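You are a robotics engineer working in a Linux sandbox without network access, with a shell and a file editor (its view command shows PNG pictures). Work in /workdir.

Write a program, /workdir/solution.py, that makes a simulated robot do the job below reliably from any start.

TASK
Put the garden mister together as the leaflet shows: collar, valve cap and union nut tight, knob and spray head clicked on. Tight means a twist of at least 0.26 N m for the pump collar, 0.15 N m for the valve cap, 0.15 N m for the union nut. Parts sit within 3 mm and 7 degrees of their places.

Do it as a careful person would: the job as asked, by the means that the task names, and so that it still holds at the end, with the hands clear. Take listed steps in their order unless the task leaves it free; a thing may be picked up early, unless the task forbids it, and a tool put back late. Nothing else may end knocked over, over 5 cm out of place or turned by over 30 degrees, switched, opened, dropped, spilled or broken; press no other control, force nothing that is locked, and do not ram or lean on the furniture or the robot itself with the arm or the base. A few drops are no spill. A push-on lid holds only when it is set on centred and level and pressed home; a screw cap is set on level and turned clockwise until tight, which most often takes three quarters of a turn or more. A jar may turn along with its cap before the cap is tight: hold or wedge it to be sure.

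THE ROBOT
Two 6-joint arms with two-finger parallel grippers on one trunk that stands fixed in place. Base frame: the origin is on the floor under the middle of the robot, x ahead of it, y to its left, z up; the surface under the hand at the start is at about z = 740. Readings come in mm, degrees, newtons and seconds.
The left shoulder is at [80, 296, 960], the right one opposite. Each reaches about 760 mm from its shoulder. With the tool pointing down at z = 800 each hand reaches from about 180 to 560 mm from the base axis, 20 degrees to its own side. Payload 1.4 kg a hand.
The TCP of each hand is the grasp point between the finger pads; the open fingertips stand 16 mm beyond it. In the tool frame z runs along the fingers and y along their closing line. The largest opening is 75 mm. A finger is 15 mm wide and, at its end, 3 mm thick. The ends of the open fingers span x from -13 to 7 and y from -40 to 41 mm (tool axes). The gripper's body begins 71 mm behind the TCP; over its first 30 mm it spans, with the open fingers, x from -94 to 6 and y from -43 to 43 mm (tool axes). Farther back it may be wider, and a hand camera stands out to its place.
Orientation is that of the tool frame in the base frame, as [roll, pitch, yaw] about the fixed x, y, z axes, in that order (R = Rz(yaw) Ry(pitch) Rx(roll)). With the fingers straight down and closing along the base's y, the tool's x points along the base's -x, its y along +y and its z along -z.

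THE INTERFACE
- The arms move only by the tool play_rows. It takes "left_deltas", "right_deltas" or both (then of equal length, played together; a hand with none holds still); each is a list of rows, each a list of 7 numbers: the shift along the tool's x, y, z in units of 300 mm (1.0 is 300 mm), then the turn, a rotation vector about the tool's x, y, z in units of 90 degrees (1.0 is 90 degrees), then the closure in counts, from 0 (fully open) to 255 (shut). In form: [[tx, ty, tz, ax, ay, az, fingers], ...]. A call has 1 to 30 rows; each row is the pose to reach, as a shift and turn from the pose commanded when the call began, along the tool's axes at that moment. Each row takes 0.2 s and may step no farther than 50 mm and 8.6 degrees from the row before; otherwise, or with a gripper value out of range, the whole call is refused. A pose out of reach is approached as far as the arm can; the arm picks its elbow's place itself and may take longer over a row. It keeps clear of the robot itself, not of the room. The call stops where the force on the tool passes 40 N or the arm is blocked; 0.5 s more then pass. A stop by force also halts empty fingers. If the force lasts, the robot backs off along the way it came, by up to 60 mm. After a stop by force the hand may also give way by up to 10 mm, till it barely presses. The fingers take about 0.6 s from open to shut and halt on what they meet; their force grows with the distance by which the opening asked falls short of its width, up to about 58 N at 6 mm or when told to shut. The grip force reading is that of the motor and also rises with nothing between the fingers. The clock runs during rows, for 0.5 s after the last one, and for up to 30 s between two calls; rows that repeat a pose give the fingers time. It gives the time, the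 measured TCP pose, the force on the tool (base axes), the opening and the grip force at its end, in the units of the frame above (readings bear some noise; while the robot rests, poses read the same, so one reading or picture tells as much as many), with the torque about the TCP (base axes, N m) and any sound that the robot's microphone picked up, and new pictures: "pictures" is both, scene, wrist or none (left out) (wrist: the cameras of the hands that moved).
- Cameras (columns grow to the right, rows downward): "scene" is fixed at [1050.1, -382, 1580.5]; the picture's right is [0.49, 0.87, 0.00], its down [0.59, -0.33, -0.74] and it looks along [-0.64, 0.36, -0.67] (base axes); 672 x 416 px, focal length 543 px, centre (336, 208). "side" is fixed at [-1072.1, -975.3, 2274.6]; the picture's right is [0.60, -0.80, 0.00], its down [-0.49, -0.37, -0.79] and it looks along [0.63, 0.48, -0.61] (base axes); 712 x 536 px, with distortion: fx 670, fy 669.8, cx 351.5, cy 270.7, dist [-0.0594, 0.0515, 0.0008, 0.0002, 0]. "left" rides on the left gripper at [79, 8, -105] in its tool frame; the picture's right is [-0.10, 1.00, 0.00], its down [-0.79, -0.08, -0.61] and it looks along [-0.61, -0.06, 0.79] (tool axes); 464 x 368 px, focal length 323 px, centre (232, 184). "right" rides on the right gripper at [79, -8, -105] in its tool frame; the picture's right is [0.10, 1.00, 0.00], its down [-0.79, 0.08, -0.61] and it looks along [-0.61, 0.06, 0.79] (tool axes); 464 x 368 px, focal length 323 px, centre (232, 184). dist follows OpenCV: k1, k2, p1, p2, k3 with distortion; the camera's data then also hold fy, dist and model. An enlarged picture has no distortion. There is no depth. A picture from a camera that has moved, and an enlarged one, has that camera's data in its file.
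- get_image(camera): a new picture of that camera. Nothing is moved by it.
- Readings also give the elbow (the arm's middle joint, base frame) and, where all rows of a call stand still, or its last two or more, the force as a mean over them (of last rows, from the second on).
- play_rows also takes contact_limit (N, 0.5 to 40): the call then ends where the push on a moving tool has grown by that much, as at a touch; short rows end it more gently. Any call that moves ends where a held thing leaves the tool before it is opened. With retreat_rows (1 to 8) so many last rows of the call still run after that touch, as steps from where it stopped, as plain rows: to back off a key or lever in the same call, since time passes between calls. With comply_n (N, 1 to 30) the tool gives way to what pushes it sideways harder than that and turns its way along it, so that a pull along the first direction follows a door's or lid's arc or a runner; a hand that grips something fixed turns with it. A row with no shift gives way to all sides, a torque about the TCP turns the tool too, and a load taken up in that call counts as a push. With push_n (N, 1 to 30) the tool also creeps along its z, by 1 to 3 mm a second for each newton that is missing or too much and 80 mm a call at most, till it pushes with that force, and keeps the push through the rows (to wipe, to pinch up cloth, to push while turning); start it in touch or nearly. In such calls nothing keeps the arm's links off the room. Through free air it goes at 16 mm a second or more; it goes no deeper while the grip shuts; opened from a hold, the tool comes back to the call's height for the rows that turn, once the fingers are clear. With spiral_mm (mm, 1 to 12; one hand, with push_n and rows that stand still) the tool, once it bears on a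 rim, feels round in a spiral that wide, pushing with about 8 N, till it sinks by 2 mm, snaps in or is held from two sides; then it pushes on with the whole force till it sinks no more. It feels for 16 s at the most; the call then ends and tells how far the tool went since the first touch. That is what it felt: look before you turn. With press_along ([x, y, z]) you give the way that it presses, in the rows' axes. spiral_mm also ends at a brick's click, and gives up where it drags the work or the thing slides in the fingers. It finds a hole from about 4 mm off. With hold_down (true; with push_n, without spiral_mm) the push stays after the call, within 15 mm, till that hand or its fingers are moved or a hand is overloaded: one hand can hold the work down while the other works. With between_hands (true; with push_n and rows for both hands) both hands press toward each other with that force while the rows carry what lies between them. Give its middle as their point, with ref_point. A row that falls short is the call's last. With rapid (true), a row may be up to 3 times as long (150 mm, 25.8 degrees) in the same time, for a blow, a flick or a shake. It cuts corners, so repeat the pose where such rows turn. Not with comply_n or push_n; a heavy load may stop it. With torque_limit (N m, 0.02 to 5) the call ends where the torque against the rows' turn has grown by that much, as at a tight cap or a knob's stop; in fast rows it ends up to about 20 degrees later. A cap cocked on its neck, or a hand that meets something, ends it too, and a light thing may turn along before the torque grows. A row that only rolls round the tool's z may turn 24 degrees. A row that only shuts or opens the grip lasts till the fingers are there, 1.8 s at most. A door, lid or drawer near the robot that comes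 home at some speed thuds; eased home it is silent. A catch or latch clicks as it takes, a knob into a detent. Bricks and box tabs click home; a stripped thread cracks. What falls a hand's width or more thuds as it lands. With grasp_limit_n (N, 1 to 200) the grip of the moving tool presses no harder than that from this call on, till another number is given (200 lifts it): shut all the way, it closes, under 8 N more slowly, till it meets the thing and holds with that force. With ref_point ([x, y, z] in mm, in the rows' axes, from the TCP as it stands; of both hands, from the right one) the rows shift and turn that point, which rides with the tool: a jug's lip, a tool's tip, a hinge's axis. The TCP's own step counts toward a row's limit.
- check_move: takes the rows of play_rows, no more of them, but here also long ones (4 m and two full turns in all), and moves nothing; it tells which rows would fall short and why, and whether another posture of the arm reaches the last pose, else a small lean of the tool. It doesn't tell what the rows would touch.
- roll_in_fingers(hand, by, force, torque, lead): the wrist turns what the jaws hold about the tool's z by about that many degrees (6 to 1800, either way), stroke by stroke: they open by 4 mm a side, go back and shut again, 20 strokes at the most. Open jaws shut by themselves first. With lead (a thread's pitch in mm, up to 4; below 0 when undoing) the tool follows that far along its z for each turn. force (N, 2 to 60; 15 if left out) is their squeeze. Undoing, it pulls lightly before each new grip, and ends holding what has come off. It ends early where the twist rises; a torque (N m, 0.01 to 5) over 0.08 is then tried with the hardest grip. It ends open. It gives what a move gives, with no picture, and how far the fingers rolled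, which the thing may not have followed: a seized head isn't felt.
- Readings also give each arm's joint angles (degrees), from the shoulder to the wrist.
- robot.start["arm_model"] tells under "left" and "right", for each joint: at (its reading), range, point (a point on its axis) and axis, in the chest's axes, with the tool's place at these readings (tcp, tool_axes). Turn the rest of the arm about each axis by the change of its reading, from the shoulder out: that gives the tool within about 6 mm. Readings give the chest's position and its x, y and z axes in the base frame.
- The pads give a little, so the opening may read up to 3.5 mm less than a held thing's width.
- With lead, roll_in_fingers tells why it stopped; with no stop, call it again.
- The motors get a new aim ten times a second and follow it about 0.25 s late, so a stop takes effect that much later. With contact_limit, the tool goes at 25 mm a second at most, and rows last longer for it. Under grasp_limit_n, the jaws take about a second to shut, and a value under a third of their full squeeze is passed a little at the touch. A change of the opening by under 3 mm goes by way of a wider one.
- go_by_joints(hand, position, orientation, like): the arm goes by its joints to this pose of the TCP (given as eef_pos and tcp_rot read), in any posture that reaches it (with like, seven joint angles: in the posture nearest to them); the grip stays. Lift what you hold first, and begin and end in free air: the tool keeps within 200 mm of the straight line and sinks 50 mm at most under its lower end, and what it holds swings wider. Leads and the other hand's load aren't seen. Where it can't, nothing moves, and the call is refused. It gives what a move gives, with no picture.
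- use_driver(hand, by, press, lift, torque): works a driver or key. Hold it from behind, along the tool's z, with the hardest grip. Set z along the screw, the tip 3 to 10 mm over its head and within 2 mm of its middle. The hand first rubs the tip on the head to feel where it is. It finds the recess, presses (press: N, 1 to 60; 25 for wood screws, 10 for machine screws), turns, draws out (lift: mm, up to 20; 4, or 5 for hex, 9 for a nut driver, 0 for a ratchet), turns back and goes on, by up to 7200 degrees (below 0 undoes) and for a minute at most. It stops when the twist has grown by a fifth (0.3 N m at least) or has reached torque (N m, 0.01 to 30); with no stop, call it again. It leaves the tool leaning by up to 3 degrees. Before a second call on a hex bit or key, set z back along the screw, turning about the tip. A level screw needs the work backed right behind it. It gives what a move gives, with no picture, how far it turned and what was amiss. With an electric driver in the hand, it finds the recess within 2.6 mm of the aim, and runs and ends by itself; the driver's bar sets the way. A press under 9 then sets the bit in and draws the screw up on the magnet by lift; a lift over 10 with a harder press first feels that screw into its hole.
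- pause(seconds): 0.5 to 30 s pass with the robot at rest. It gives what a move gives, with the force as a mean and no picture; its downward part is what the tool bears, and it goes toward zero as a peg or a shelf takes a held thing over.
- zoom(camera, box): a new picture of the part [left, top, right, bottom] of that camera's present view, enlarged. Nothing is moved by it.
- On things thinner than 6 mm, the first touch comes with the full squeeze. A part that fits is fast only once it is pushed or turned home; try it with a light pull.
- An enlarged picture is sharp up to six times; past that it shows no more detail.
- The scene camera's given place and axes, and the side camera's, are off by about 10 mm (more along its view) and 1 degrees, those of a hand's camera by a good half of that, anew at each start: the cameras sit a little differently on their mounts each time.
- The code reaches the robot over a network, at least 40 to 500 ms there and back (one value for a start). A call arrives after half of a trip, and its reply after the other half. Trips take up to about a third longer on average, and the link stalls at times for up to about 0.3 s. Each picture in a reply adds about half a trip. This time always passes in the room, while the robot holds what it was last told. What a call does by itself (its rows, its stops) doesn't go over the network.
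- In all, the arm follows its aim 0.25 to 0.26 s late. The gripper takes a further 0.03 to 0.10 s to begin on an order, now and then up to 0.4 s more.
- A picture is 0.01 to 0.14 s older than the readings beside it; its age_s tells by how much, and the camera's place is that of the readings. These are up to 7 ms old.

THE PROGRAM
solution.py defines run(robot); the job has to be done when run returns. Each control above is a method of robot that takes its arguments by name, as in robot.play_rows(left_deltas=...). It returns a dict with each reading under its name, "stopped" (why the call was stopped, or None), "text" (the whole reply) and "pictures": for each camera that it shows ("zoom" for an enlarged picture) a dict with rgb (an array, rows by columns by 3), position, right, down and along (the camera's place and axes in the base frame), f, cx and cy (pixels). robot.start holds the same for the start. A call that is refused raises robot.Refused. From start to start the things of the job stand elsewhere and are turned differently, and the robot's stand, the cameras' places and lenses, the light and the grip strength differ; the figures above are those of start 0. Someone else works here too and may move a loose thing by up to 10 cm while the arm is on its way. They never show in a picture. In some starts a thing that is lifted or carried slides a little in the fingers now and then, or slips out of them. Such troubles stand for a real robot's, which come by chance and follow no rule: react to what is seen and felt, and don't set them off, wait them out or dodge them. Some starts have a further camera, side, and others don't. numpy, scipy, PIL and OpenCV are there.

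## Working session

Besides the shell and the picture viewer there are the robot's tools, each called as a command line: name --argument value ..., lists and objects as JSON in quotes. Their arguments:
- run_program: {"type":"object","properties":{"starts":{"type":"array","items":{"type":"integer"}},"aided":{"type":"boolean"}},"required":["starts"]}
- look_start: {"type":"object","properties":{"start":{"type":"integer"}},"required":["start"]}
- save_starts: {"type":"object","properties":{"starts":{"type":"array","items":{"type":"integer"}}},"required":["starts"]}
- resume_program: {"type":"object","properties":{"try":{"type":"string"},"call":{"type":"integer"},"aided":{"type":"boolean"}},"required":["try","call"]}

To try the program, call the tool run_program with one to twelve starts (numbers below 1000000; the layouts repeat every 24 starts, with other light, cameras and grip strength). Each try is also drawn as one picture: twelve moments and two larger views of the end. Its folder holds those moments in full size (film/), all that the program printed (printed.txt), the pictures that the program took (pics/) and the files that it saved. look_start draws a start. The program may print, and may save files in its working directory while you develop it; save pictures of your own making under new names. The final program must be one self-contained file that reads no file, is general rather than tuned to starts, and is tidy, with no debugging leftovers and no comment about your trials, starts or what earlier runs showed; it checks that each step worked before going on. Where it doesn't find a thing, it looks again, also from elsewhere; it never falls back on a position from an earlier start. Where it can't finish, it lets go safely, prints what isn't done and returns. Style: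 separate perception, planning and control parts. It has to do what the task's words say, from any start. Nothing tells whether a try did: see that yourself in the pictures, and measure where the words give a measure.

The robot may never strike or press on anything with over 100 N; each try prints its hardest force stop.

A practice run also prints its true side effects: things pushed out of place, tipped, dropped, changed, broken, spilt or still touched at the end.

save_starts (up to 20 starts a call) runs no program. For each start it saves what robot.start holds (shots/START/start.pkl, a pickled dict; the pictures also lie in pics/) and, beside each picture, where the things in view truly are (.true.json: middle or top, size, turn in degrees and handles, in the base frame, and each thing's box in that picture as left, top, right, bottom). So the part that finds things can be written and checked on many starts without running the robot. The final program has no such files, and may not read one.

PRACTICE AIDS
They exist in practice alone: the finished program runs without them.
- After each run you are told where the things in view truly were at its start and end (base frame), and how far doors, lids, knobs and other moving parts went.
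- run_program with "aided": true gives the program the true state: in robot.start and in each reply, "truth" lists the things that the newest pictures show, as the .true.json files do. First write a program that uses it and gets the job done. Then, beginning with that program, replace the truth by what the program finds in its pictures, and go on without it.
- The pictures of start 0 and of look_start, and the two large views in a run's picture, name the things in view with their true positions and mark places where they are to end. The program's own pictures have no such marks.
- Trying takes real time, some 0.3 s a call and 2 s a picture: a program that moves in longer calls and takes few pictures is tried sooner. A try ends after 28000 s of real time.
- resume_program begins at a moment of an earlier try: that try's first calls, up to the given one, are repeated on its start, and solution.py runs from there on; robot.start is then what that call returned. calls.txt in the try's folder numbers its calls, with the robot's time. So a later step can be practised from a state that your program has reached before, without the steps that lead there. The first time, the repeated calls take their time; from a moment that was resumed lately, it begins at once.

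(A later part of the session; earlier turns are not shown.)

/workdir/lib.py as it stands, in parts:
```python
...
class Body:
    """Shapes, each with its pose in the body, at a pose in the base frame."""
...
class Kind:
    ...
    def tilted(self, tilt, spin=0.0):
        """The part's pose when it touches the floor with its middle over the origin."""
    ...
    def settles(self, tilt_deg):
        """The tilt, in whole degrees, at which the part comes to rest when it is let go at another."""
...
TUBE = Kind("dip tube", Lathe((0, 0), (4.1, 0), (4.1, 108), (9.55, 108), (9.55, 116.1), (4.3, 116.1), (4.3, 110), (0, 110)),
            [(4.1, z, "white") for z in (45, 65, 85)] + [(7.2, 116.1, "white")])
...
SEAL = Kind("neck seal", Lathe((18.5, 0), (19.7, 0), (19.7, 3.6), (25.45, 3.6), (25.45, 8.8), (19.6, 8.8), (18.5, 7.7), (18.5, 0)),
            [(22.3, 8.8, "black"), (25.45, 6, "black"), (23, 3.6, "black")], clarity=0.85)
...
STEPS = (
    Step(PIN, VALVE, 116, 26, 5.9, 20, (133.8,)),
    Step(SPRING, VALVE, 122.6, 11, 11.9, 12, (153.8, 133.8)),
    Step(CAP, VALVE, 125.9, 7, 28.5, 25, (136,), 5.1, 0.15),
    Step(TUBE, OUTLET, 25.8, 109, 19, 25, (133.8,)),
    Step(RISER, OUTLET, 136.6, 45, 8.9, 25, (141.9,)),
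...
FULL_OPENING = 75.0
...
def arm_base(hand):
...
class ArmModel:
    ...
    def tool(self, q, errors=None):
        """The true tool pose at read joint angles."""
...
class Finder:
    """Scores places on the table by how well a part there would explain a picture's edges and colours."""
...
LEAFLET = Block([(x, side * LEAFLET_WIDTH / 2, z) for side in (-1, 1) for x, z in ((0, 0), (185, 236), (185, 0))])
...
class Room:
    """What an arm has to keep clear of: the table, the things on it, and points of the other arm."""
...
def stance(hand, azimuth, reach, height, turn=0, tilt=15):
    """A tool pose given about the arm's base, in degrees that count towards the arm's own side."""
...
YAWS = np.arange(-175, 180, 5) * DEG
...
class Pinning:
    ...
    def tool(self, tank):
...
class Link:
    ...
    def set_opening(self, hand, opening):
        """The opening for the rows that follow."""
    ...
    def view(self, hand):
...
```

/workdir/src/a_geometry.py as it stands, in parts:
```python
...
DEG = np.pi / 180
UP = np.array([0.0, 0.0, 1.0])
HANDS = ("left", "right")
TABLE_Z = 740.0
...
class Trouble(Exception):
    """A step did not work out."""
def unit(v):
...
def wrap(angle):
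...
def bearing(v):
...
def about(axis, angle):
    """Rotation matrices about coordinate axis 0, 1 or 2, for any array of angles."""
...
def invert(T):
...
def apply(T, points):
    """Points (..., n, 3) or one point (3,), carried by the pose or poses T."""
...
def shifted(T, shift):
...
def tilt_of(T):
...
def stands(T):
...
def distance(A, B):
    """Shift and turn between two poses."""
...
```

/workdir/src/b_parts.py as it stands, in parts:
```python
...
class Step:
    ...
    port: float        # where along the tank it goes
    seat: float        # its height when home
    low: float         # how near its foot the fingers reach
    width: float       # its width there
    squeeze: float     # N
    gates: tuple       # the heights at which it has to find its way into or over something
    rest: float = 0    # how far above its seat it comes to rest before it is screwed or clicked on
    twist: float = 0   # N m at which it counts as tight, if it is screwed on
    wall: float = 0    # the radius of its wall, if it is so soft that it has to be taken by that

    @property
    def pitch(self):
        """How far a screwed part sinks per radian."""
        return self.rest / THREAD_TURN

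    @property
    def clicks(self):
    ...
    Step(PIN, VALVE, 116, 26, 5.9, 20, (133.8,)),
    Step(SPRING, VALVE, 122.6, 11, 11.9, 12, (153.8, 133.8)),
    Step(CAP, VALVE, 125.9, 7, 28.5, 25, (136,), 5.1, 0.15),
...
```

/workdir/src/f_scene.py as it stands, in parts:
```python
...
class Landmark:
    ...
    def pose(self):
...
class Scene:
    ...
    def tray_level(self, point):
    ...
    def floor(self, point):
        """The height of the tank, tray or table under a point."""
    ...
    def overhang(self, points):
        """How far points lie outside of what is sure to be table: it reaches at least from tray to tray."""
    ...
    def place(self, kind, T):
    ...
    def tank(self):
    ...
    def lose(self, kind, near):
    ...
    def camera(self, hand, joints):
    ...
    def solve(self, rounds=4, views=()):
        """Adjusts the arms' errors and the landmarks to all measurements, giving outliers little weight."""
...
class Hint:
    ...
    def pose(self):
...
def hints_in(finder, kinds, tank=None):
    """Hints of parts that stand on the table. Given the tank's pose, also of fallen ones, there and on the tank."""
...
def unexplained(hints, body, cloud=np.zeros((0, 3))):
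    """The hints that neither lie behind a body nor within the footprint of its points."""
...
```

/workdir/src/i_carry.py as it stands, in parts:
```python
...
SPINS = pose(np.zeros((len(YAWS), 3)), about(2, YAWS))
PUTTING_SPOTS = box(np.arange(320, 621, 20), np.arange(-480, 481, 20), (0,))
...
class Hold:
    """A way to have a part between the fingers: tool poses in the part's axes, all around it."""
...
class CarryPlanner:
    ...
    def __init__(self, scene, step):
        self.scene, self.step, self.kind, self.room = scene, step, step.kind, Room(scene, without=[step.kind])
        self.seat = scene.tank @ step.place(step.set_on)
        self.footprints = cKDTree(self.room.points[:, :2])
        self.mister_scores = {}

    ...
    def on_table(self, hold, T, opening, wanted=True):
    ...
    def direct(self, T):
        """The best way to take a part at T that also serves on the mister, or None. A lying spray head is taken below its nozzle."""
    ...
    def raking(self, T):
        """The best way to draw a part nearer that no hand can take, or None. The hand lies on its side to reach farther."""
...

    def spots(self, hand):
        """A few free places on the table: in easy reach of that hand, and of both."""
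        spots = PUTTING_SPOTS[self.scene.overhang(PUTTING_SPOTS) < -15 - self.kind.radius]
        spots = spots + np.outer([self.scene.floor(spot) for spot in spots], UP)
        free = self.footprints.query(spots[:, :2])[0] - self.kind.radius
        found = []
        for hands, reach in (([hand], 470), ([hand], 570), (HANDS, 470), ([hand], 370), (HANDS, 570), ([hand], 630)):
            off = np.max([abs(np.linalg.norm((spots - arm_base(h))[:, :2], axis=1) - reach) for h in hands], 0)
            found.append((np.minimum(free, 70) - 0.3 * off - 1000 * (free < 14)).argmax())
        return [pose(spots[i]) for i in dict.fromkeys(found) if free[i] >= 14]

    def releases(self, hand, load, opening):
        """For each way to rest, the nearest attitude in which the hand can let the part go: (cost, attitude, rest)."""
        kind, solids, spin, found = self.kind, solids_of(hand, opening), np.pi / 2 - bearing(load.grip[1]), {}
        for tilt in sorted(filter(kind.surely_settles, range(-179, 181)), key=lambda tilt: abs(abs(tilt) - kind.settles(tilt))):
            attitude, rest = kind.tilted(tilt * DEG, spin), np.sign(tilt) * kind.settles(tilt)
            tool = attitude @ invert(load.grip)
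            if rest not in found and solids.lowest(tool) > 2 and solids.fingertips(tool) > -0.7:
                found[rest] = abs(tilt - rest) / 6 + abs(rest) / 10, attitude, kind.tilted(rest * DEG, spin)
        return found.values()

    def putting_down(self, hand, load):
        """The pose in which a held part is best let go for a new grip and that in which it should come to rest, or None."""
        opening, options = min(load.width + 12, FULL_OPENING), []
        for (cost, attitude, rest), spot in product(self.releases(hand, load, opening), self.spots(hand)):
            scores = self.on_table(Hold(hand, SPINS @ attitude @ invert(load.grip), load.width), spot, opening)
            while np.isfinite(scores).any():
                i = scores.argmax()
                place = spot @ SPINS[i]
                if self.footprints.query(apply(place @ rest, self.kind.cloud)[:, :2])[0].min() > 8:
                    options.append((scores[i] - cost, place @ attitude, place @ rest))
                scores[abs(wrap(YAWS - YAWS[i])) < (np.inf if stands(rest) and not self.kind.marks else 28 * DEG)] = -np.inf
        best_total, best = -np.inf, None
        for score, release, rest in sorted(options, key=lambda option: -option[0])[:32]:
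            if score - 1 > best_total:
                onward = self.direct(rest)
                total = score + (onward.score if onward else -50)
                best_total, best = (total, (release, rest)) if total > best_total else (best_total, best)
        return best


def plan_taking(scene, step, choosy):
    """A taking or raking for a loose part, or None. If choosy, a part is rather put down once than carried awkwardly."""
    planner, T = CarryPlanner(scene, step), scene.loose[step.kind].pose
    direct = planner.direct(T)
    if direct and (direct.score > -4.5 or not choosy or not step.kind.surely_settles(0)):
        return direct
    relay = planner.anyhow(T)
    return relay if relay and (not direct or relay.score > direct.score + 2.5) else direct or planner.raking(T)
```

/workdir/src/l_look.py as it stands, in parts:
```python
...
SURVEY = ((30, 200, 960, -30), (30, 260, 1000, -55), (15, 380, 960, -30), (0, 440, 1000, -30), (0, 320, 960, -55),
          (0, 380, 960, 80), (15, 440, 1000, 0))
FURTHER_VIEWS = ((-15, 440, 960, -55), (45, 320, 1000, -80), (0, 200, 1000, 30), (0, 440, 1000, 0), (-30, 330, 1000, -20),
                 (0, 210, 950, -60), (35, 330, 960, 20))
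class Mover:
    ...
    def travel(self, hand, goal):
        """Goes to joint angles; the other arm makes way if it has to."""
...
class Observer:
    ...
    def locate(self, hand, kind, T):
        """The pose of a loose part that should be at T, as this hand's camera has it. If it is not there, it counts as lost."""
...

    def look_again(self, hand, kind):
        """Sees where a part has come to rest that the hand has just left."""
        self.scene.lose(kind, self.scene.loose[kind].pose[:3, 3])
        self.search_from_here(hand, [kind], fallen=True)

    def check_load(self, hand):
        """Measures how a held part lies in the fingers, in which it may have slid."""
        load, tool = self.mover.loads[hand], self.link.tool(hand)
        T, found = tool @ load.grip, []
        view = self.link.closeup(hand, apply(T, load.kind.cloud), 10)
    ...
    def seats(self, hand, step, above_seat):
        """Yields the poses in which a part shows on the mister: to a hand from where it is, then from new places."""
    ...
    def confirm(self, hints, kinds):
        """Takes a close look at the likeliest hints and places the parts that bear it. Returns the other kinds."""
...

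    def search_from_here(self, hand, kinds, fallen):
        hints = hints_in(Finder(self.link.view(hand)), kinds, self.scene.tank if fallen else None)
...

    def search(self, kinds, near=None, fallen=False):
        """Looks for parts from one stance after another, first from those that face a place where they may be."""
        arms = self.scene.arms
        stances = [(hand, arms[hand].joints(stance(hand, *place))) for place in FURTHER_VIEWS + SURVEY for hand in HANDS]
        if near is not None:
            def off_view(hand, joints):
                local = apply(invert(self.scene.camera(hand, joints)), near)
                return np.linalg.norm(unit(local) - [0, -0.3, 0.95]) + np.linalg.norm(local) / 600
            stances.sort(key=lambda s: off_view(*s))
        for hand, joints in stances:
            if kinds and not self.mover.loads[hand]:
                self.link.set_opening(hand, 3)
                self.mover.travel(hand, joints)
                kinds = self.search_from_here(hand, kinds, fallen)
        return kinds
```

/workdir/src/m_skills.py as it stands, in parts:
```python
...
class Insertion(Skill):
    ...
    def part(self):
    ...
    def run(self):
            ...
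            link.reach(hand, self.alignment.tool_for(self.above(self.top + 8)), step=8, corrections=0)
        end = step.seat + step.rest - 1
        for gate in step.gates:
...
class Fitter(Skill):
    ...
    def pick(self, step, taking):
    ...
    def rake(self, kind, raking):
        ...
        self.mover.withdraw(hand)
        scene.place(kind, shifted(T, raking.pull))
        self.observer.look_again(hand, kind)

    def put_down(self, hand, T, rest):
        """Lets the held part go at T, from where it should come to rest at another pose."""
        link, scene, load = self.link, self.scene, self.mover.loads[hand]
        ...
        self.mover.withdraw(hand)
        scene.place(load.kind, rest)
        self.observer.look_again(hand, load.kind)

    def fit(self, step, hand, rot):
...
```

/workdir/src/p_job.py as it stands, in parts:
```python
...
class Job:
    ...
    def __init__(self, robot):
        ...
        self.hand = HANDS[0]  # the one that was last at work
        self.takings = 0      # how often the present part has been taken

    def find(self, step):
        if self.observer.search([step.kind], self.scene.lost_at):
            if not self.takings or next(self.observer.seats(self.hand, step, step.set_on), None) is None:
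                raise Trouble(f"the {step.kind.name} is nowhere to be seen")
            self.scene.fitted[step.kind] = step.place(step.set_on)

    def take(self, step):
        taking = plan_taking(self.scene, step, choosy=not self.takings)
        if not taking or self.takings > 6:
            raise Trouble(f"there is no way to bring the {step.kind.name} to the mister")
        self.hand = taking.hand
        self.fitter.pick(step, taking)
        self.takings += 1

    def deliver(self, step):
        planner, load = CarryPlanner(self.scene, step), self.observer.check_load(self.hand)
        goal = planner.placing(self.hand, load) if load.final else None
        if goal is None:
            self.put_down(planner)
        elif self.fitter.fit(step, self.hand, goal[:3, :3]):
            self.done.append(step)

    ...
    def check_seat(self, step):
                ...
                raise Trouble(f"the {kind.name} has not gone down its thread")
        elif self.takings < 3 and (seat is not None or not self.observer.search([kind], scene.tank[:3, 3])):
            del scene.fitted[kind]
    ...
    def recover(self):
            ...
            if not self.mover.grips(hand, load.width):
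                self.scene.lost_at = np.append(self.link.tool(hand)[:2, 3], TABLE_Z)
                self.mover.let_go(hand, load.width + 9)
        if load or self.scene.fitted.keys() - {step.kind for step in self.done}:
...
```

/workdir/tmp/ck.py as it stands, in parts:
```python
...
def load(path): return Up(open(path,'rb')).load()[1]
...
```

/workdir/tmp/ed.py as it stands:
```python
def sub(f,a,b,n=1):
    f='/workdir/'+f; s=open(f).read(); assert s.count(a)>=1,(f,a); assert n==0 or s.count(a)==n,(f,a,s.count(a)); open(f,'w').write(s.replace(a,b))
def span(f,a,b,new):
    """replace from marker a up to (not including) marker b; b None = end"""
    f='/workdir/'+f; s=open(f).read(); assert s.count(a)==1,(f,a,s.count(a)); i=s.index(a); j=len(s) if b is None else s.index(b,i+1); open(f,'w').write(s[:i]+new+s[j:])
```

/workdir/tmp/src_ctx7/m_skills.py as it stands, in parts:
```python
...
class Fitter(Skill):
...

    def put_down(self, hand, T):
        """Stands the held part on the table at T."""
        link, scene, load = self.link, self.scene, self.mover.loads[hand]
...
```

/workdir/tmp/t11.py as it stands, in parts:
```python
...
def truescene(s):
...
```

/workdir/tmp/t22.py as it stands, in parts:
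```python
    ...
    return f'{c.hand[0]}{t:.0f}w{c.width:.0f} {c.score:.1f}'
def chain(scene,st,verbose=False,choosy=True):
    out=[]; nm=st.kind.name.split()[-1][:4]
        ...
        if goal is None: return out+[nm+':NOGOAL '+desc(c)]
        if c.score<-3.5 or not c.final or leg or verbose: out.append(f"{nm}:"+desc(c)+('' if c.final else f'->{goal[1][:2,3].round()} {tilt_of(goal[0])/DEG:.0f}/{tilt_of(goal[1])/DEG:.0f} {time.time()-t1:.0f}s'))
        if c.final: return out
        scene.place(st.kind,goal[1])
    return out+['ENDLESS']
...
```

```bash
cd /workdir/tmp; python3 - <<'E'
from ed import *
span('src/l_look.py','    def look_again','    def check_load','')
span('src/l_look.py','    def search_from_here',None,'''    def search(self, kinds, near=None, fallen=False):
        """Looks for parts from one stance after another, first from those that face a place where they may be.

        Returns the kinds that are still missing.
        """
        link, scene = self.link, self.scene
        stances = [(hand, scene.arms[hand].joints(stance(hand, *place))) for place in FURTHER_VIEWS + SURVEY for hand in HANDS]
        if near is not None:
            def off_view(hand, joints):
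                local = apply(invert(scene.camera(hand, joints)), near)
                return np.linalg.norm(unit(local) - [0, -0.3, 0.95]) + np.linalg.norm(local) / 600
            stances = sorted(stances + [(hand, link.joints(hand)) for hand in HANDS], key=lambda s: off_view(*s))
        for hand, joints in stances:
            if kinds and not self.mover.loads[hand]:
                link.set_opening(hand, 3)
                self.mover.travel(hand, joints)
                hints = hints_in(Finder(link.view(hand)), kinds, scene.tank if fallen else None)
                kinds = self.confirm(unexplained(hints, Body([(LEAFLET, pose())], scene.leaflet)), kinds)
        scene.solve()
        return kinds


''')
sub('src/m_skills.py','''        scene.place(kind, shifted(T, raking.pull))
        self.observer.look_again(hand, kind)
''','''        scene.lose(kind, T[:3, 3] + raking.pull)
''')
sub('src/m_skills.py','''    def put_down(self, hand, T, rest):
        """Lets the held part go at T, from where it should come to rest at another pose."""''','''    def put_down(self, hand, T):
        """Lets the held part go at T. Unless it stands there, it has to be looked for anew."""''')
sub('src/m_skills.py','''        scene.place(load.kind, rest)
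        self.observer.look_again(hand, load.kind)
''','''        scene.lose(load.kind, T[:3, 3])
        if stands(T):
            scene.place(load.kind, pose(T[:3, 3] * [1, 1, 0] + scene.floor(T[:3, 3]) * UP, T[:3, :3]))
            self.observer.locate(hand, load.kind, scene.loose[load.kind].pose)
            scene.solve()
''')
sub('src/i_carry.py','"""The pose in which a held part is best let go for a new grip and that in which it should come to rest, or None."""','"""The pose on the table in which a held part is best let go for a new grip, or None."""')
sub('src/i_carry.py','(total, (release, rest))','(total, release)')
span('src/p_job.py','    def find(self, step):','    def deliver','''    def find(self, step):
        """Looks for a lost part. One that was lost over its port may have dropped into its place."""
        scene = self.scene
        over_port = scene.lost_at is not None and distance(pose(scene.lost_at * [1, 1, 0]), scene.tank @ step.place() * [[1], [1], [0], [1]])[0] < 25
        if over_port and next(self.observer.seats(self.hand, step, step.set_on), None) is not None:
            scene.fitted[step.kind] = step.place(step.set_on)
        elif self.observer.search([step.kind], scene.lost_at, fallen=True):
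            raise Trouble(f"the {step.kind.name} is nowhere to be seen")

    def take(self, step):
        plan = plan_taking(self.scene, step, choosy=not self.takings)
        if not plan or self.takings > 8:
            raise Trouble(f"there is no way to bring the {step.kind.name} to the mister")
        self.hand = plan.hand
        if isinstance(plan, Raking):
            self.fitter.rake(step.kind, plan)
        else:
            self.fitter.pick(step, plan)
        self.takings += 1

''')
sub('src/p_job.py','''        scene = self.scene
        over_port = scene.lost_at is not None and distance(pose(scene.lost_at * [1, 1, 0]), scene.tank @ step.place() * [[1], [1], [0], [1]])[0] < 25
''','''        scene, port = self.scene, apply(self.scene.tank, [step.port, 0, 0])
        over_port = scene.lost_at is not None and np.linalg.norm((scene.lost_at - port)[:2]) < 25
''')
sub('src/p_job.py','not self.observer.search([kind], scene.tank[:3, 3])','not self.observer.search([kind], scene.tank[:3, 3], fallen=True)')
sub('src/p_job.py','''                self.scene.lost_at = np.append(self.link.tool(hand)[:2, 3], TABLE_Z)
''','''                self.scene.lose(load.kind, np.append(apply(self.link.tool(hand) @ load.grip, load.kind.centre)[:2], TABLE_Z))
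''')
sub('src/p_job.py','''        self.takings = 0
        for attempt''','''        self.takings, self.scene.lost_at = 0, None
        for attempt''')
sub('tmp/t22.py','''f'->{goal[1][:2,3].round()} {tilt_of(goal[0])/DEG:.0f}/{tilt_of(goal[1])/DEG:.0f} {time.time()-t1:.0f}s'))''','''f'->{goal[:2,3].round()} {tilt_of(goal)/DEG:.0f} {time.time()-t1:.0f}s'))''')
sub('tmp/t22.py','''scene.place(st.kind,goal[1])''','''scene.place(st.kind,rested(scene,st.kind,goal))''')
sub('tmp/t22.py','def chain','''def rested(scene,k,T):
    r=k.settles(round(tilt_of(T)/DEG)); c=apply(T,k.centre)
    if tilt_of(T)<1e-3: return T
    yaw=bearing(T[:3,2]); R=about(1,-tilt_of(T))@about(2,-yaw)@T[:3,:3]
    return pose([c[0],c[1],scene.floor(c)],about(2,yaw))@k.tilted(r*DEG,bearing(R[:,0]))
def chain''')
E
cd ..; ./build.sh; cd tmp; cat > t31.py <<'E'
from t22 import *
rng=np.random.default_rng(int(sys.argv[1]))
for s in map(int,sys.argv[2:]):
    scene=truescene(s)
    for st in STEPS:
        k=st.kind; home=scene.loose[k].pose[:3,3]
        for rest in [r for r in k.rests if r and not (r==180 and k in (TUBE,SEAL))]:
            tree=cKDTree(Room(scene,[k]).points[:,:2])
            while True:
                p=home+rng.random()*.7*(scene.tank[:3,3]-home)+rng.normal(size=3)*[40,40,0]; p[2]=scene.tray_level(p)
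                T=pose(p,about(2,rng.uniform(-np.pi,np.pi)))@k.tilted(rest*DEG,rng.choice([-81,81])*DEG)
                if tree.query(apply(T,k.cloud)[:,:2])[0].min()>3: break
            scene.place(k,T); t=time.time(); o=chain(scene,st,True,False); print(s,rest,p[:2].round(),round(bearing(T[:3,2])/DEG),' | '.join(o),f'{time.time()-t:.0f}s',flush=True)
        scene.loose.pop(k); scene.fitted[k]=st.place()
E
export OMP_NUM_THREADS=1; (timeout 550 python3 t31.py 0 0 2 > a.txt 2>&1 &) ; timeout 550 python3 t31.py 1 6 3 2>&1 | tail -50; sleep 5; cat a.txt
```

```text
   off dip tube
6 96 [ 607. -198.] -68 pin:r101w13 -12.2->[440. -59.] 96 3s | pin:r86w6 -3.4 4s
6 90 [ 496. -266.] 15 spri:r85w12 -9.0->[444. -49.] 90 2s | spri:r70w12 -7.4->[446. -47.] 90 1s | spri:r70w12 -7.0->[446. -47.] 90 1s | spri:r70w12 -7.0->[446. -47.] 90 1s | spri:r70w12 -7.0->[446. -47.] 90 1s | ENDLESS 7s
6 90 [ 465. -150.] 100 cap:r65w28 -4.5 2s
6 180 [ 489. -160.] 115 cap:r-130w29 -18.1->[440. 100.] 180 3s | cap:l155w29 -17.6->[559. 410.] 102 3s | cap:l90w28 -3.0 7s
6 87 [673. -88.] -178 tube:NONE 3s
6 94 [ 379. -244.] 81 pipe:r89w9 -2.6 1s
6 90 [ 491. -139.] 112 nut:r80w28 -2.4 1s
6 180 [ 475. -263.] -88 nut:r155w29 -17.6->[ 475. -291.] 102 3s | nut:r75w28 -2.2 4s
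6 85 [529. 222.] -140 barr:r-35w50 -6.3->[ 480. -280.] 0 6s | barr:r40w50 -2.7 7s
6 180 [635. 179.] 150 barr:l-105w36 -16.1->[443. 154.] 85 4s | barr:l70w50 -3.1 5s
6 94 [667.  -9.] 93 plun:NONE 5s
6 127 [492. 208.] -174 bush:l-77w40 -11.5->[615. 407.] 47 2s | bush:l45w22 -1.9 3s
6 180 [515. 213.] -21 bush:l-130w40 -18.1->[439. 191.] 127 3s | bush:l-77w40 -12.2->[615. 407.] 47 3s | bush:l45w22 -1.9 7s
6 90 [555. 253.] -100 coll:l-65w60 -10.3->[616. 406.] 28 6s | coll:l45w58 -1.6 7s
6 180 [502. 176.] 40 coll:l155w60 -17.8->[507. 446.] 97 4s | coll:l80w58 -2.3 5s
6 90 [ 460. -197.] 163 head:r-40w22 -7.4->[ 500. -204.] 14 9s | head:r-0w22 -0.1->[440.   0.] 0 5s | head:l40w22 -1.4 14s
6 180 [ 465. -166.] -81 head:r150w22 -16.9->[ 488. -208.] 98 3s | head:r85w22 -8.8->[ 494. -187.] 90 6s | head:r75w22 -7.6->[ 496. -186.] 90 6s | head:r75w22 -7.5->[ 496. -186.] 90 6s | head:r75w22 -7.5->[ 496. -186.] 90 5s | ENDLESS 26s
6 63 [486. 259.] -18 knob:l88w40 -2.9 3s
6 90 [450. 346.] 36 knob:l80w40 -2.3 2s
6 180 [530. 212.] -31 knob:l150w22 -17.2->[ 491. -189.] 97 4s | knob:r70w40 -1.9 5s
3 96 [326. 153.] -132 pin:l76w6 -2.9 1s
3 90 [ 541. -229.] 47 spri:r125w12 -14.0->[373. -46.] 90 3s | spri:r125w12 -13.8->[373. -46.] 90 4s | spri:r125w12 -13.8->[373. -46.] 90 4s | spri:r125w12 -13.8->[373. -46.] 90 4s | spri:r125w12 -13.8->[373. -46.] 90 4s | ENDLESS 17s
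3 90 [397. -92.] 167 cap:l-50w28 -3.9 2s
3 180 [ 287. -170.] -27 cap:r155w29 -17.8->[ 553. -273.] 102 3s | cap:r85w28 -2.6 5s
3 87 [604. -83.] 161 tube:r-77w19 -11.6->[424.  -3.] 87 11s | tube:l77w19 -4.2 13s
3 94 [ 452. -218.] 110 pipe:r79w9 -2.2 1s
3 90 [363. -59.] -103 nut:l75w28 -2.3 2s
3 180 [346. -31.] -117 nut:l155w29 -17.6->[ 393. -210.] 102 4s | nut:r70w28 -1.9 5s
3 85 [359. 467.] 59 barr:l75w50 -3.3 2s
3 180 [379. 445.] -43 barr:l-105w36 -16.5->[408. 440.] 85 5s | barr:l55w50 -2.6 7s
3 94 [441. 435.] -136 plun:l-54w12 -3.7 2s
3 127 [403.  81.] 41 bush:r157w40 -19.2->[334. -26.] 127 8s | bush:r122w40 -13.5->[340. -29.] 127 2s | bush:l-77w40 -11.6->[501. 452.] 47 2s | bush:l25w22 -1.3 14s
3 180 [378.   4.] -42 bush:r155w40 -17.6->[334. -26.] 127 2s | bush:r122w40 -13.5->[340. -29.] 127 3s | bush:l-77w40 -11.6->[501. 452.] 47 2s | bush:l25w22 -1.3 8s
3 90 [368. 251.] -80 coll:l85w58 -3.5 3s
3 180 [425. 257.] 5 coll:l150w60 -17.3->[ 399. -205.] 93 4s | coll:r60w58 -1.7 5s
3 90 [ 515. -156.] 27 head:r90w22 -10.5->[371. -10.] 90 8s | head:r75w22 -2.2 9s
3 180 [ 463. -189.] 150 head:r155w22 -17.6->[340. -40.] 180 2s | head:r150w22 -16.9->[340. -40.] 180 1s | head:r150w22 -16.9->[340. -40.] 180 1s | head:r150w22 -16.9->[340. -40.] 180 1s | head:r150w22 -16.9->[340. -40.] 180 1s | ENDLESS 6s
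3 63 [521. 230.] 93 knob:l43w40 -1.0 1s
3 90 [571. 242.] -179 knob:l-40w40 -2.4 2s
3 180 [557. 160.] 80 knob:l150w22 -19.2->[ 392. -208.] 97 7s | knob:r65w40 -1.7 8s
0 96 [392. -16.] 113 pin:r91w13 -9.5->[349. -56.] 96 3s | pin:r81w6 -2.7 4s
0 90 [ 431. -118.] 114 spri:l-50w12 -9.6->[447. -26.] 90 2s | spri:l-45w12 -7.5->[480. 438.] 14 3s | spri:l20w12 -3.0 7s
0 90 [274.  20.] -117 cap:l70w28 -3.6 1s
0 180 [422.  58.] -131 cap:l155w29 -17.5->[340.  20.] 180 1s | cap:l155w29 -17.5->[340.  20.] 180 1s | cap:l155w29 -17.5->[340.  20.] 180 1s | cap:l155w29 -17.5->[340.  20.] 180 1s | cap:l155w29 -17.5->[340.  20.] 180 1s | ENDLESS 6s
0 87 [529.  26.] 140 tube:r97w8 -14.1->[377. -64.] 87 8s | tube:r72w19 -3.2 10s
0 94 [532.  43.] -161 pipe:l-49w9 -2.5 2s
0 90 [ 574. -264.] 62 nut:r90w28 -3.3 2s
0 180 [ 557. -219.] 46 nut:r150w29 -17.1->[340. -20.] 180 1s | nut:l155w29 -17.5->[340.  20.] 180 2s | nut:l155w29 -17.5->[340.  20.] 180 2s | nut:l155w29 -17.5->[340.  20.] 180 2s | nut:l155w29 -17.5->[340.  20.] 180 2s | ENDLESS 7s
0 85 [541. 440.] 162 barr:l-45w50 -3.5 2s
0 180 [566. 443.] 103 barr:l-105w36 -15.2->[500. -28.] 85 3s | barr:l85w50 -7.1 5s
0 94 [572. 332.] -7 plun:l89w30 -9.7->[306.  78.] 94 5s | plun:r79w12 -2.2 6s
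0 127 [639. 142.] 14 bush:RAKE r lean74 [-43. -55.] -12.1 q3 33 4s | bush:l157w40 -18.5->[511. 398.] 127 3s | bush:l127w40 -14.1->[510. 395.] 74 3s | bush:l20w22 -1.0 13s
0 180 [579.  65.] -99 bush:r-130w40 -18.1->[353.   6.] 127 2s | bush:r107w40 -11.6->[367.  -6.] 127 1s | bush:r102w40 -10.9->[367.  -6.] 127 1s | bush:r102w40 -10.9->[367.  -6.] 127 1s | bush:r102w40 -10.9->[367.  -6.] 127 1s | ENDLESS 5s
0 90 [398. 376.] 22 coll:l75w58 -4.5 2s
0 180 [402. 452.] 165 coll:l150w60 -16.9->[406. 425.] 93 3s | coll:l70w58 -3.6 6s
0 90 [363. -19.] -34 head:l85w22 -8.8->[524. 386.] 90 9s | head:l70w22 -3.0 12s
0 180 [475.  43.] 119 head:l150w22 -16.9->[386. 445.] 98 4s | head:l70w22 -5.9 6s
0 63 [415. 311.] 165 knob:l-28w40 -2.1 2s
0 90 [372. 314.] -64 knob:l100w40 -11.2->[414. 368.] 63 11s | knob:l43w40 -1.0 11s
0 180 [436. 310.] 143 knob:l150w22 -17.0->[406. 385.] 97 4s | knob:l75w40 -2.8 5s
2 96 [ 446. -141.] 117 pin:RAKE r lean44 [-65. -26.] 0.1 q3 141 4s | pin:r86w6 -3.4 6s
2 90 [452. -30.] -111 spri:RAKE r lean47 [-66. -23.] -4.2 q3 131 2s | spri:r-45w12 -8.2->[ 550. -341.] 90 2s | spri:r-45w12 -7.5->[ 550. -341.] 90 2s | spri:r-45w12 -7.5->[ 550. -341.] 90 2s | spri:r-45w12 -7.5->[ 550. -341.] 90 2s | ENDLESS 11s
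2 90 [ 612. -313.] -176 cap:r-45w28 -3.4 2s
2 180 [ 621. -317.] -91 cap:r165w29 -20.5->[ 420. -300.] 180 3s | cap:r155w29 -17.5->[457. 230.] 102 3s | cap:l70w28 -2.2 8s
2 87 [ 611. -193.] 7 tube:r112w8 -13.5->[ 415. -242.] 87 7s | tube:r72w19 -3.6 9s
2 94 [ 455. -143.] 143 pipe:r74w9 -2.9 2s
2 90 [ 469. -189.] 180 nut:r-55w28 -6.3 2s
2 180 [ 508. -197.] -24 nut:r155w29 -17.7->[457. 228.] 102 3s | nut:l70w28 -2.0 5s
2 85 [504. 263.] -66 barr:l80w50 -3.5 2s
2 180 [504. 267.] 83 barr:r-105w36 -15.0->[ 416. -251.] 85 5s | barr:r55w50 -2.6 7s
2 94 [423. 300.] -172 plun:l-49w30 -8.1->[ 400. -207.] 94 6s | plun:r79w12 -2.2 7s
2 127 [332. -58.] -100 bush:r-77w40 -12.0->[ 381. -111.] 127 1s | bush:r-77w40 -11.7->[ 381. -111.] 127 1s | bush:r-77w40 -11.7->[ 381. -111.] 127 1s | bush:r-77w40 -11.7->[ 381. -111.] 127 1s | bush:r-77w40 -11.7->[ 381. -111.] 127 1s | ENDLESS 5s
2 180 [405. -82.] -10 bush:l155w40 -17.8->[ 375. -112.] 127 2s | bush:r107w40 -11.5->[434. 253.] 55 3s | bush:l50w22 -2.4 7s
2 90 [398.  31.] 61 coll:l75w58 -2.2 2s
2 180 [410.  44.] -26 coll:l150w60 -17.0->[428. 292.] 93 4s | coll:l80w58 -2.4 6s
2 90 [ 545. -315.] -128 head:r-45w22 -7.6->[391.  11.] 90 8s | head:l-55w22 -4.2 11s
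2 180 [ 572. -248.] 90 head:r-125w22 -17.6->[420. 260.] 180 2s | head:l150w22 -16.9->[ 413. -287.] 98 3s | head:r70w22 -7.3->[420. 255.] 21 6s | head:l45w22 -2.4 13s
2 63 [285. 266.] 91 knob:l58w40 -1.6 1s
2 90 [446.  43.] 84 knob:r85w40 -2.6 2s
2 180 [456. 258.] -138 knob:l150w22 -16.9->[493. 247.] 97 4s | knob:l70w40 -2.1 5s
```

```bash
cd /workdir/tmp; python3 - <<'E'
from ed import *
sub('src/b_parts.py','''    wall: float = 0 ''','''    drop: float = 0    # how far it is left to slide down by itself
    wall: float = 0 ''')
sub('src/b_parts.py','(153.8, 133.8)),','(153.8, 133.8), drop=4),')
sub('src/i_carry.py','scene.tank @ step.place(step.set_on)','scene.tank @ step.place(step.set_on + step.drop)')
sub('src/m_skills.py','end = step.seat + step.rest - 1','end = step.seat + step.rest + step.drop - 1')
span('src/i_carry.py','    def spots(self, hand):','    def releases','''    def spots(self, hand):
        """Free places on the table: a few in easy reach of that hand and of both, and more from all over."""
        spots = PUTTING_SPOTS[self.scene.overhang(PUTTING_SPOTS) < -15 - self.kind.radius]
        free = self.footprints.query(spots[:, :2])[0] - self.kind.radius
        spots, room = spots[free >= 14], np.minimum(free[free >= 14], 70)
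        reaches = {h: np.linalg.norm((spots - arm_base(h))[:, :2], axis=1) for h in HANDS}
        handy = list({(room - 0.3 * np.max([abs(reaches[h] - reach) for h in hands], 0)).argmax() for hands, reach in (
            ([hand], 470), ([hand], 570), (HANDS, 470), ([hand], 370), (HANDS, 570), ([hand], 630))})
        more = []
        for i in np.argsort(-room, kind="stable"):
            if reaches[hand][i] < 660 and np.linalg.norm(spots[handy + more] - spots[i], axis=1).min() > 45:
                more.append(i)
        return [[pose(spot + self.scene.floor(spot) * UP) for spot in spots[chosen]] for chosen in (handy, more)]

''')
span('src/i_carry.py','    def putting_down','def plan_taking','''    def settings(self, hand, load, spots):
        """Yields ways to put a held part down at some spots: (score, pose when let go, pose at rest)."""
        opening = min(load.width + 12, FULL_OPENING)
        for (cost, attitude, rest), spot in product(self.releases(hand, load, opening), spots):
            scores = self.on_table(Hold(hand, SPINS @ attitude @ invert(load.grip), load.width), spot, opening)
            while np.isfinite(scores).any():
                i = scores.argmax()
                place = spot @ SPINS[i]
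                if self.footprints.query(apply(place @ rest, self.kind.cloud)[:, :2])[0].min() > 8:
                    yield scores[i] - cost, place @ attitude, place @ rest
                scores[abs(wrap(YAWS - YAWS[i])) < (np.inf if stands(rest) and not self.kind.marks else 28 * DEG)] = -np.inf

    def putting_down(self, hand, load):
        """The pose on the table in which a held part is best let go for a new grip, or None."""
        best_total, best, dead_end = -np.inf, None, -50
        for spots in self.spots(hand):
            for score, release, rest in sorted(self.settings(hand, load, spots), key=lambda setting: -setting[0])[:24]:
                if score - 1.5 > best_total:
                    onward = self.direct(rest)
                    total = score + (onward.score if onward else dead_end)
                    best_total, best = (total, release) if total > best_total else (best_total, best)
            if best_total > dead_end:
                break
        return best


''')
E
cd ..; ./build.sh; cd tmp; export OMP_NUM_THREADS=1; (timeout 550 python3 t31.py 0 0 2 > a.txt 2>&1 &) ; timeout 550 python3 t31.py 1 6 3 > b.txt 2>&1; sleep 15; grep -h -E "ENDLESS|NO|spri|Error" a.txt b.txt | cut -c1-250; wc -l a.txt b.txt
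```

```text
0 90 [ 431. -118.] 114 spri:l-50w12 -9.6->[447. -26.] 90 4s | spri:l-45w12 -3.7 5s
2 90 [452. -30.] -111 spri:RAKE r lean47 [-66. -23.] -4.2 q3 131 3s | spri:r-45w12 -4.4 5s
6 90 [ 496. -266.] 15 spri:r85w12 -4.8 1s
6 87 [673. -88.] -178 tube:NONE 3s
6 94 [667.  -9.] 93 plun:NONE 4s
6 180 [ 465. -166.] -81 head:r150w22 -16.9->[ 526. -165.] 98 6s | head:r95w22 -10.1->[ 468. -269.] 90 7s | head:r75w22 -8.0->[ 477. -305.] 90 6s | head:r70w22 -7.4->[ 535. -320.] 21 9s | head:r-0w22 -0.0->[ 500. -200.] 0 4s | ENDLESS 32s
3 90 [ 541. -229.] 47 spri:r125w12 -14.0->[362. -50.] 90 5s | spri:l-45w12 -3.4 7s
3 180 [ 463. -189.] 150 head:r155w22 -17.6->[ 526. -184.] 103 9s | head:r130w22 -14.4->[349. -11.] 90 14s | head:l-95w22 -13.8->[374. 384.] 90 17s | head:l-95w22 -13.8->[374. 384.] 90 14s | head:l-95w22 -13.8->[374. 384.] 90 14s | ENDLESS 67s
  40 a.txt
  41 b.txt
  81 total
```

```bash
cd /workdir; ls; wc -l src/*.py dev/*.py; cat build.sh
```

```text
__pycache__
build.sh
dev
lib.py
pics
runs
shots
solution.py
src
start0
tmp
   134 src/a_geometry.py
   289 src/b_parts.py
   144 src/c_arm.py
   241 src/d_vision.py
   165 src/e_detect.py
   325 src/f_scene.py
   158 src/g_room.py
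   134 src/h_grasp.py
   232 src/i_carry.py
   190 src/k_control.py
   238 src/l_look.py
   218 src/m_skills.py
   155 src/n_screw.py
   142 src/p_job.py
    76 dev/ba.py
    64 dev/ba2.py
    71 dev/base.py
    15 dev/e1.py
    30 dev/e2.py
    39 dev/e3.py
    15 dev/e4.py
    30 dev/e5.py
    22 dev/e6.py
    33 dev/fing.py
    84 dev/fit.py
   126 dev/h.py
    32 dev/kfit.py
    50 dev/off.py
    18 dev/off2.py
    34 dev/shapefit.py
    59 dev/shapes.py
    20 dev/shapes0.py
    23 dev/t.py
    38 dev/tankfit.py
    18 dev/x1.py
    16 dev/x2.py
     8 dev/x3.py
    20 dev/x4.py
    21 dev/x5.py
    11 dev/x6.py
     6 dev/x7.py
    22 dev/x8.py
  3766 total
#!/bin/bash
# usage: build.sh [dev files appended]
cd /workdir; cat src/*.py > lib.py; cat lib.py "$@" > solution.py; python3 -m py_compile solution.py
```

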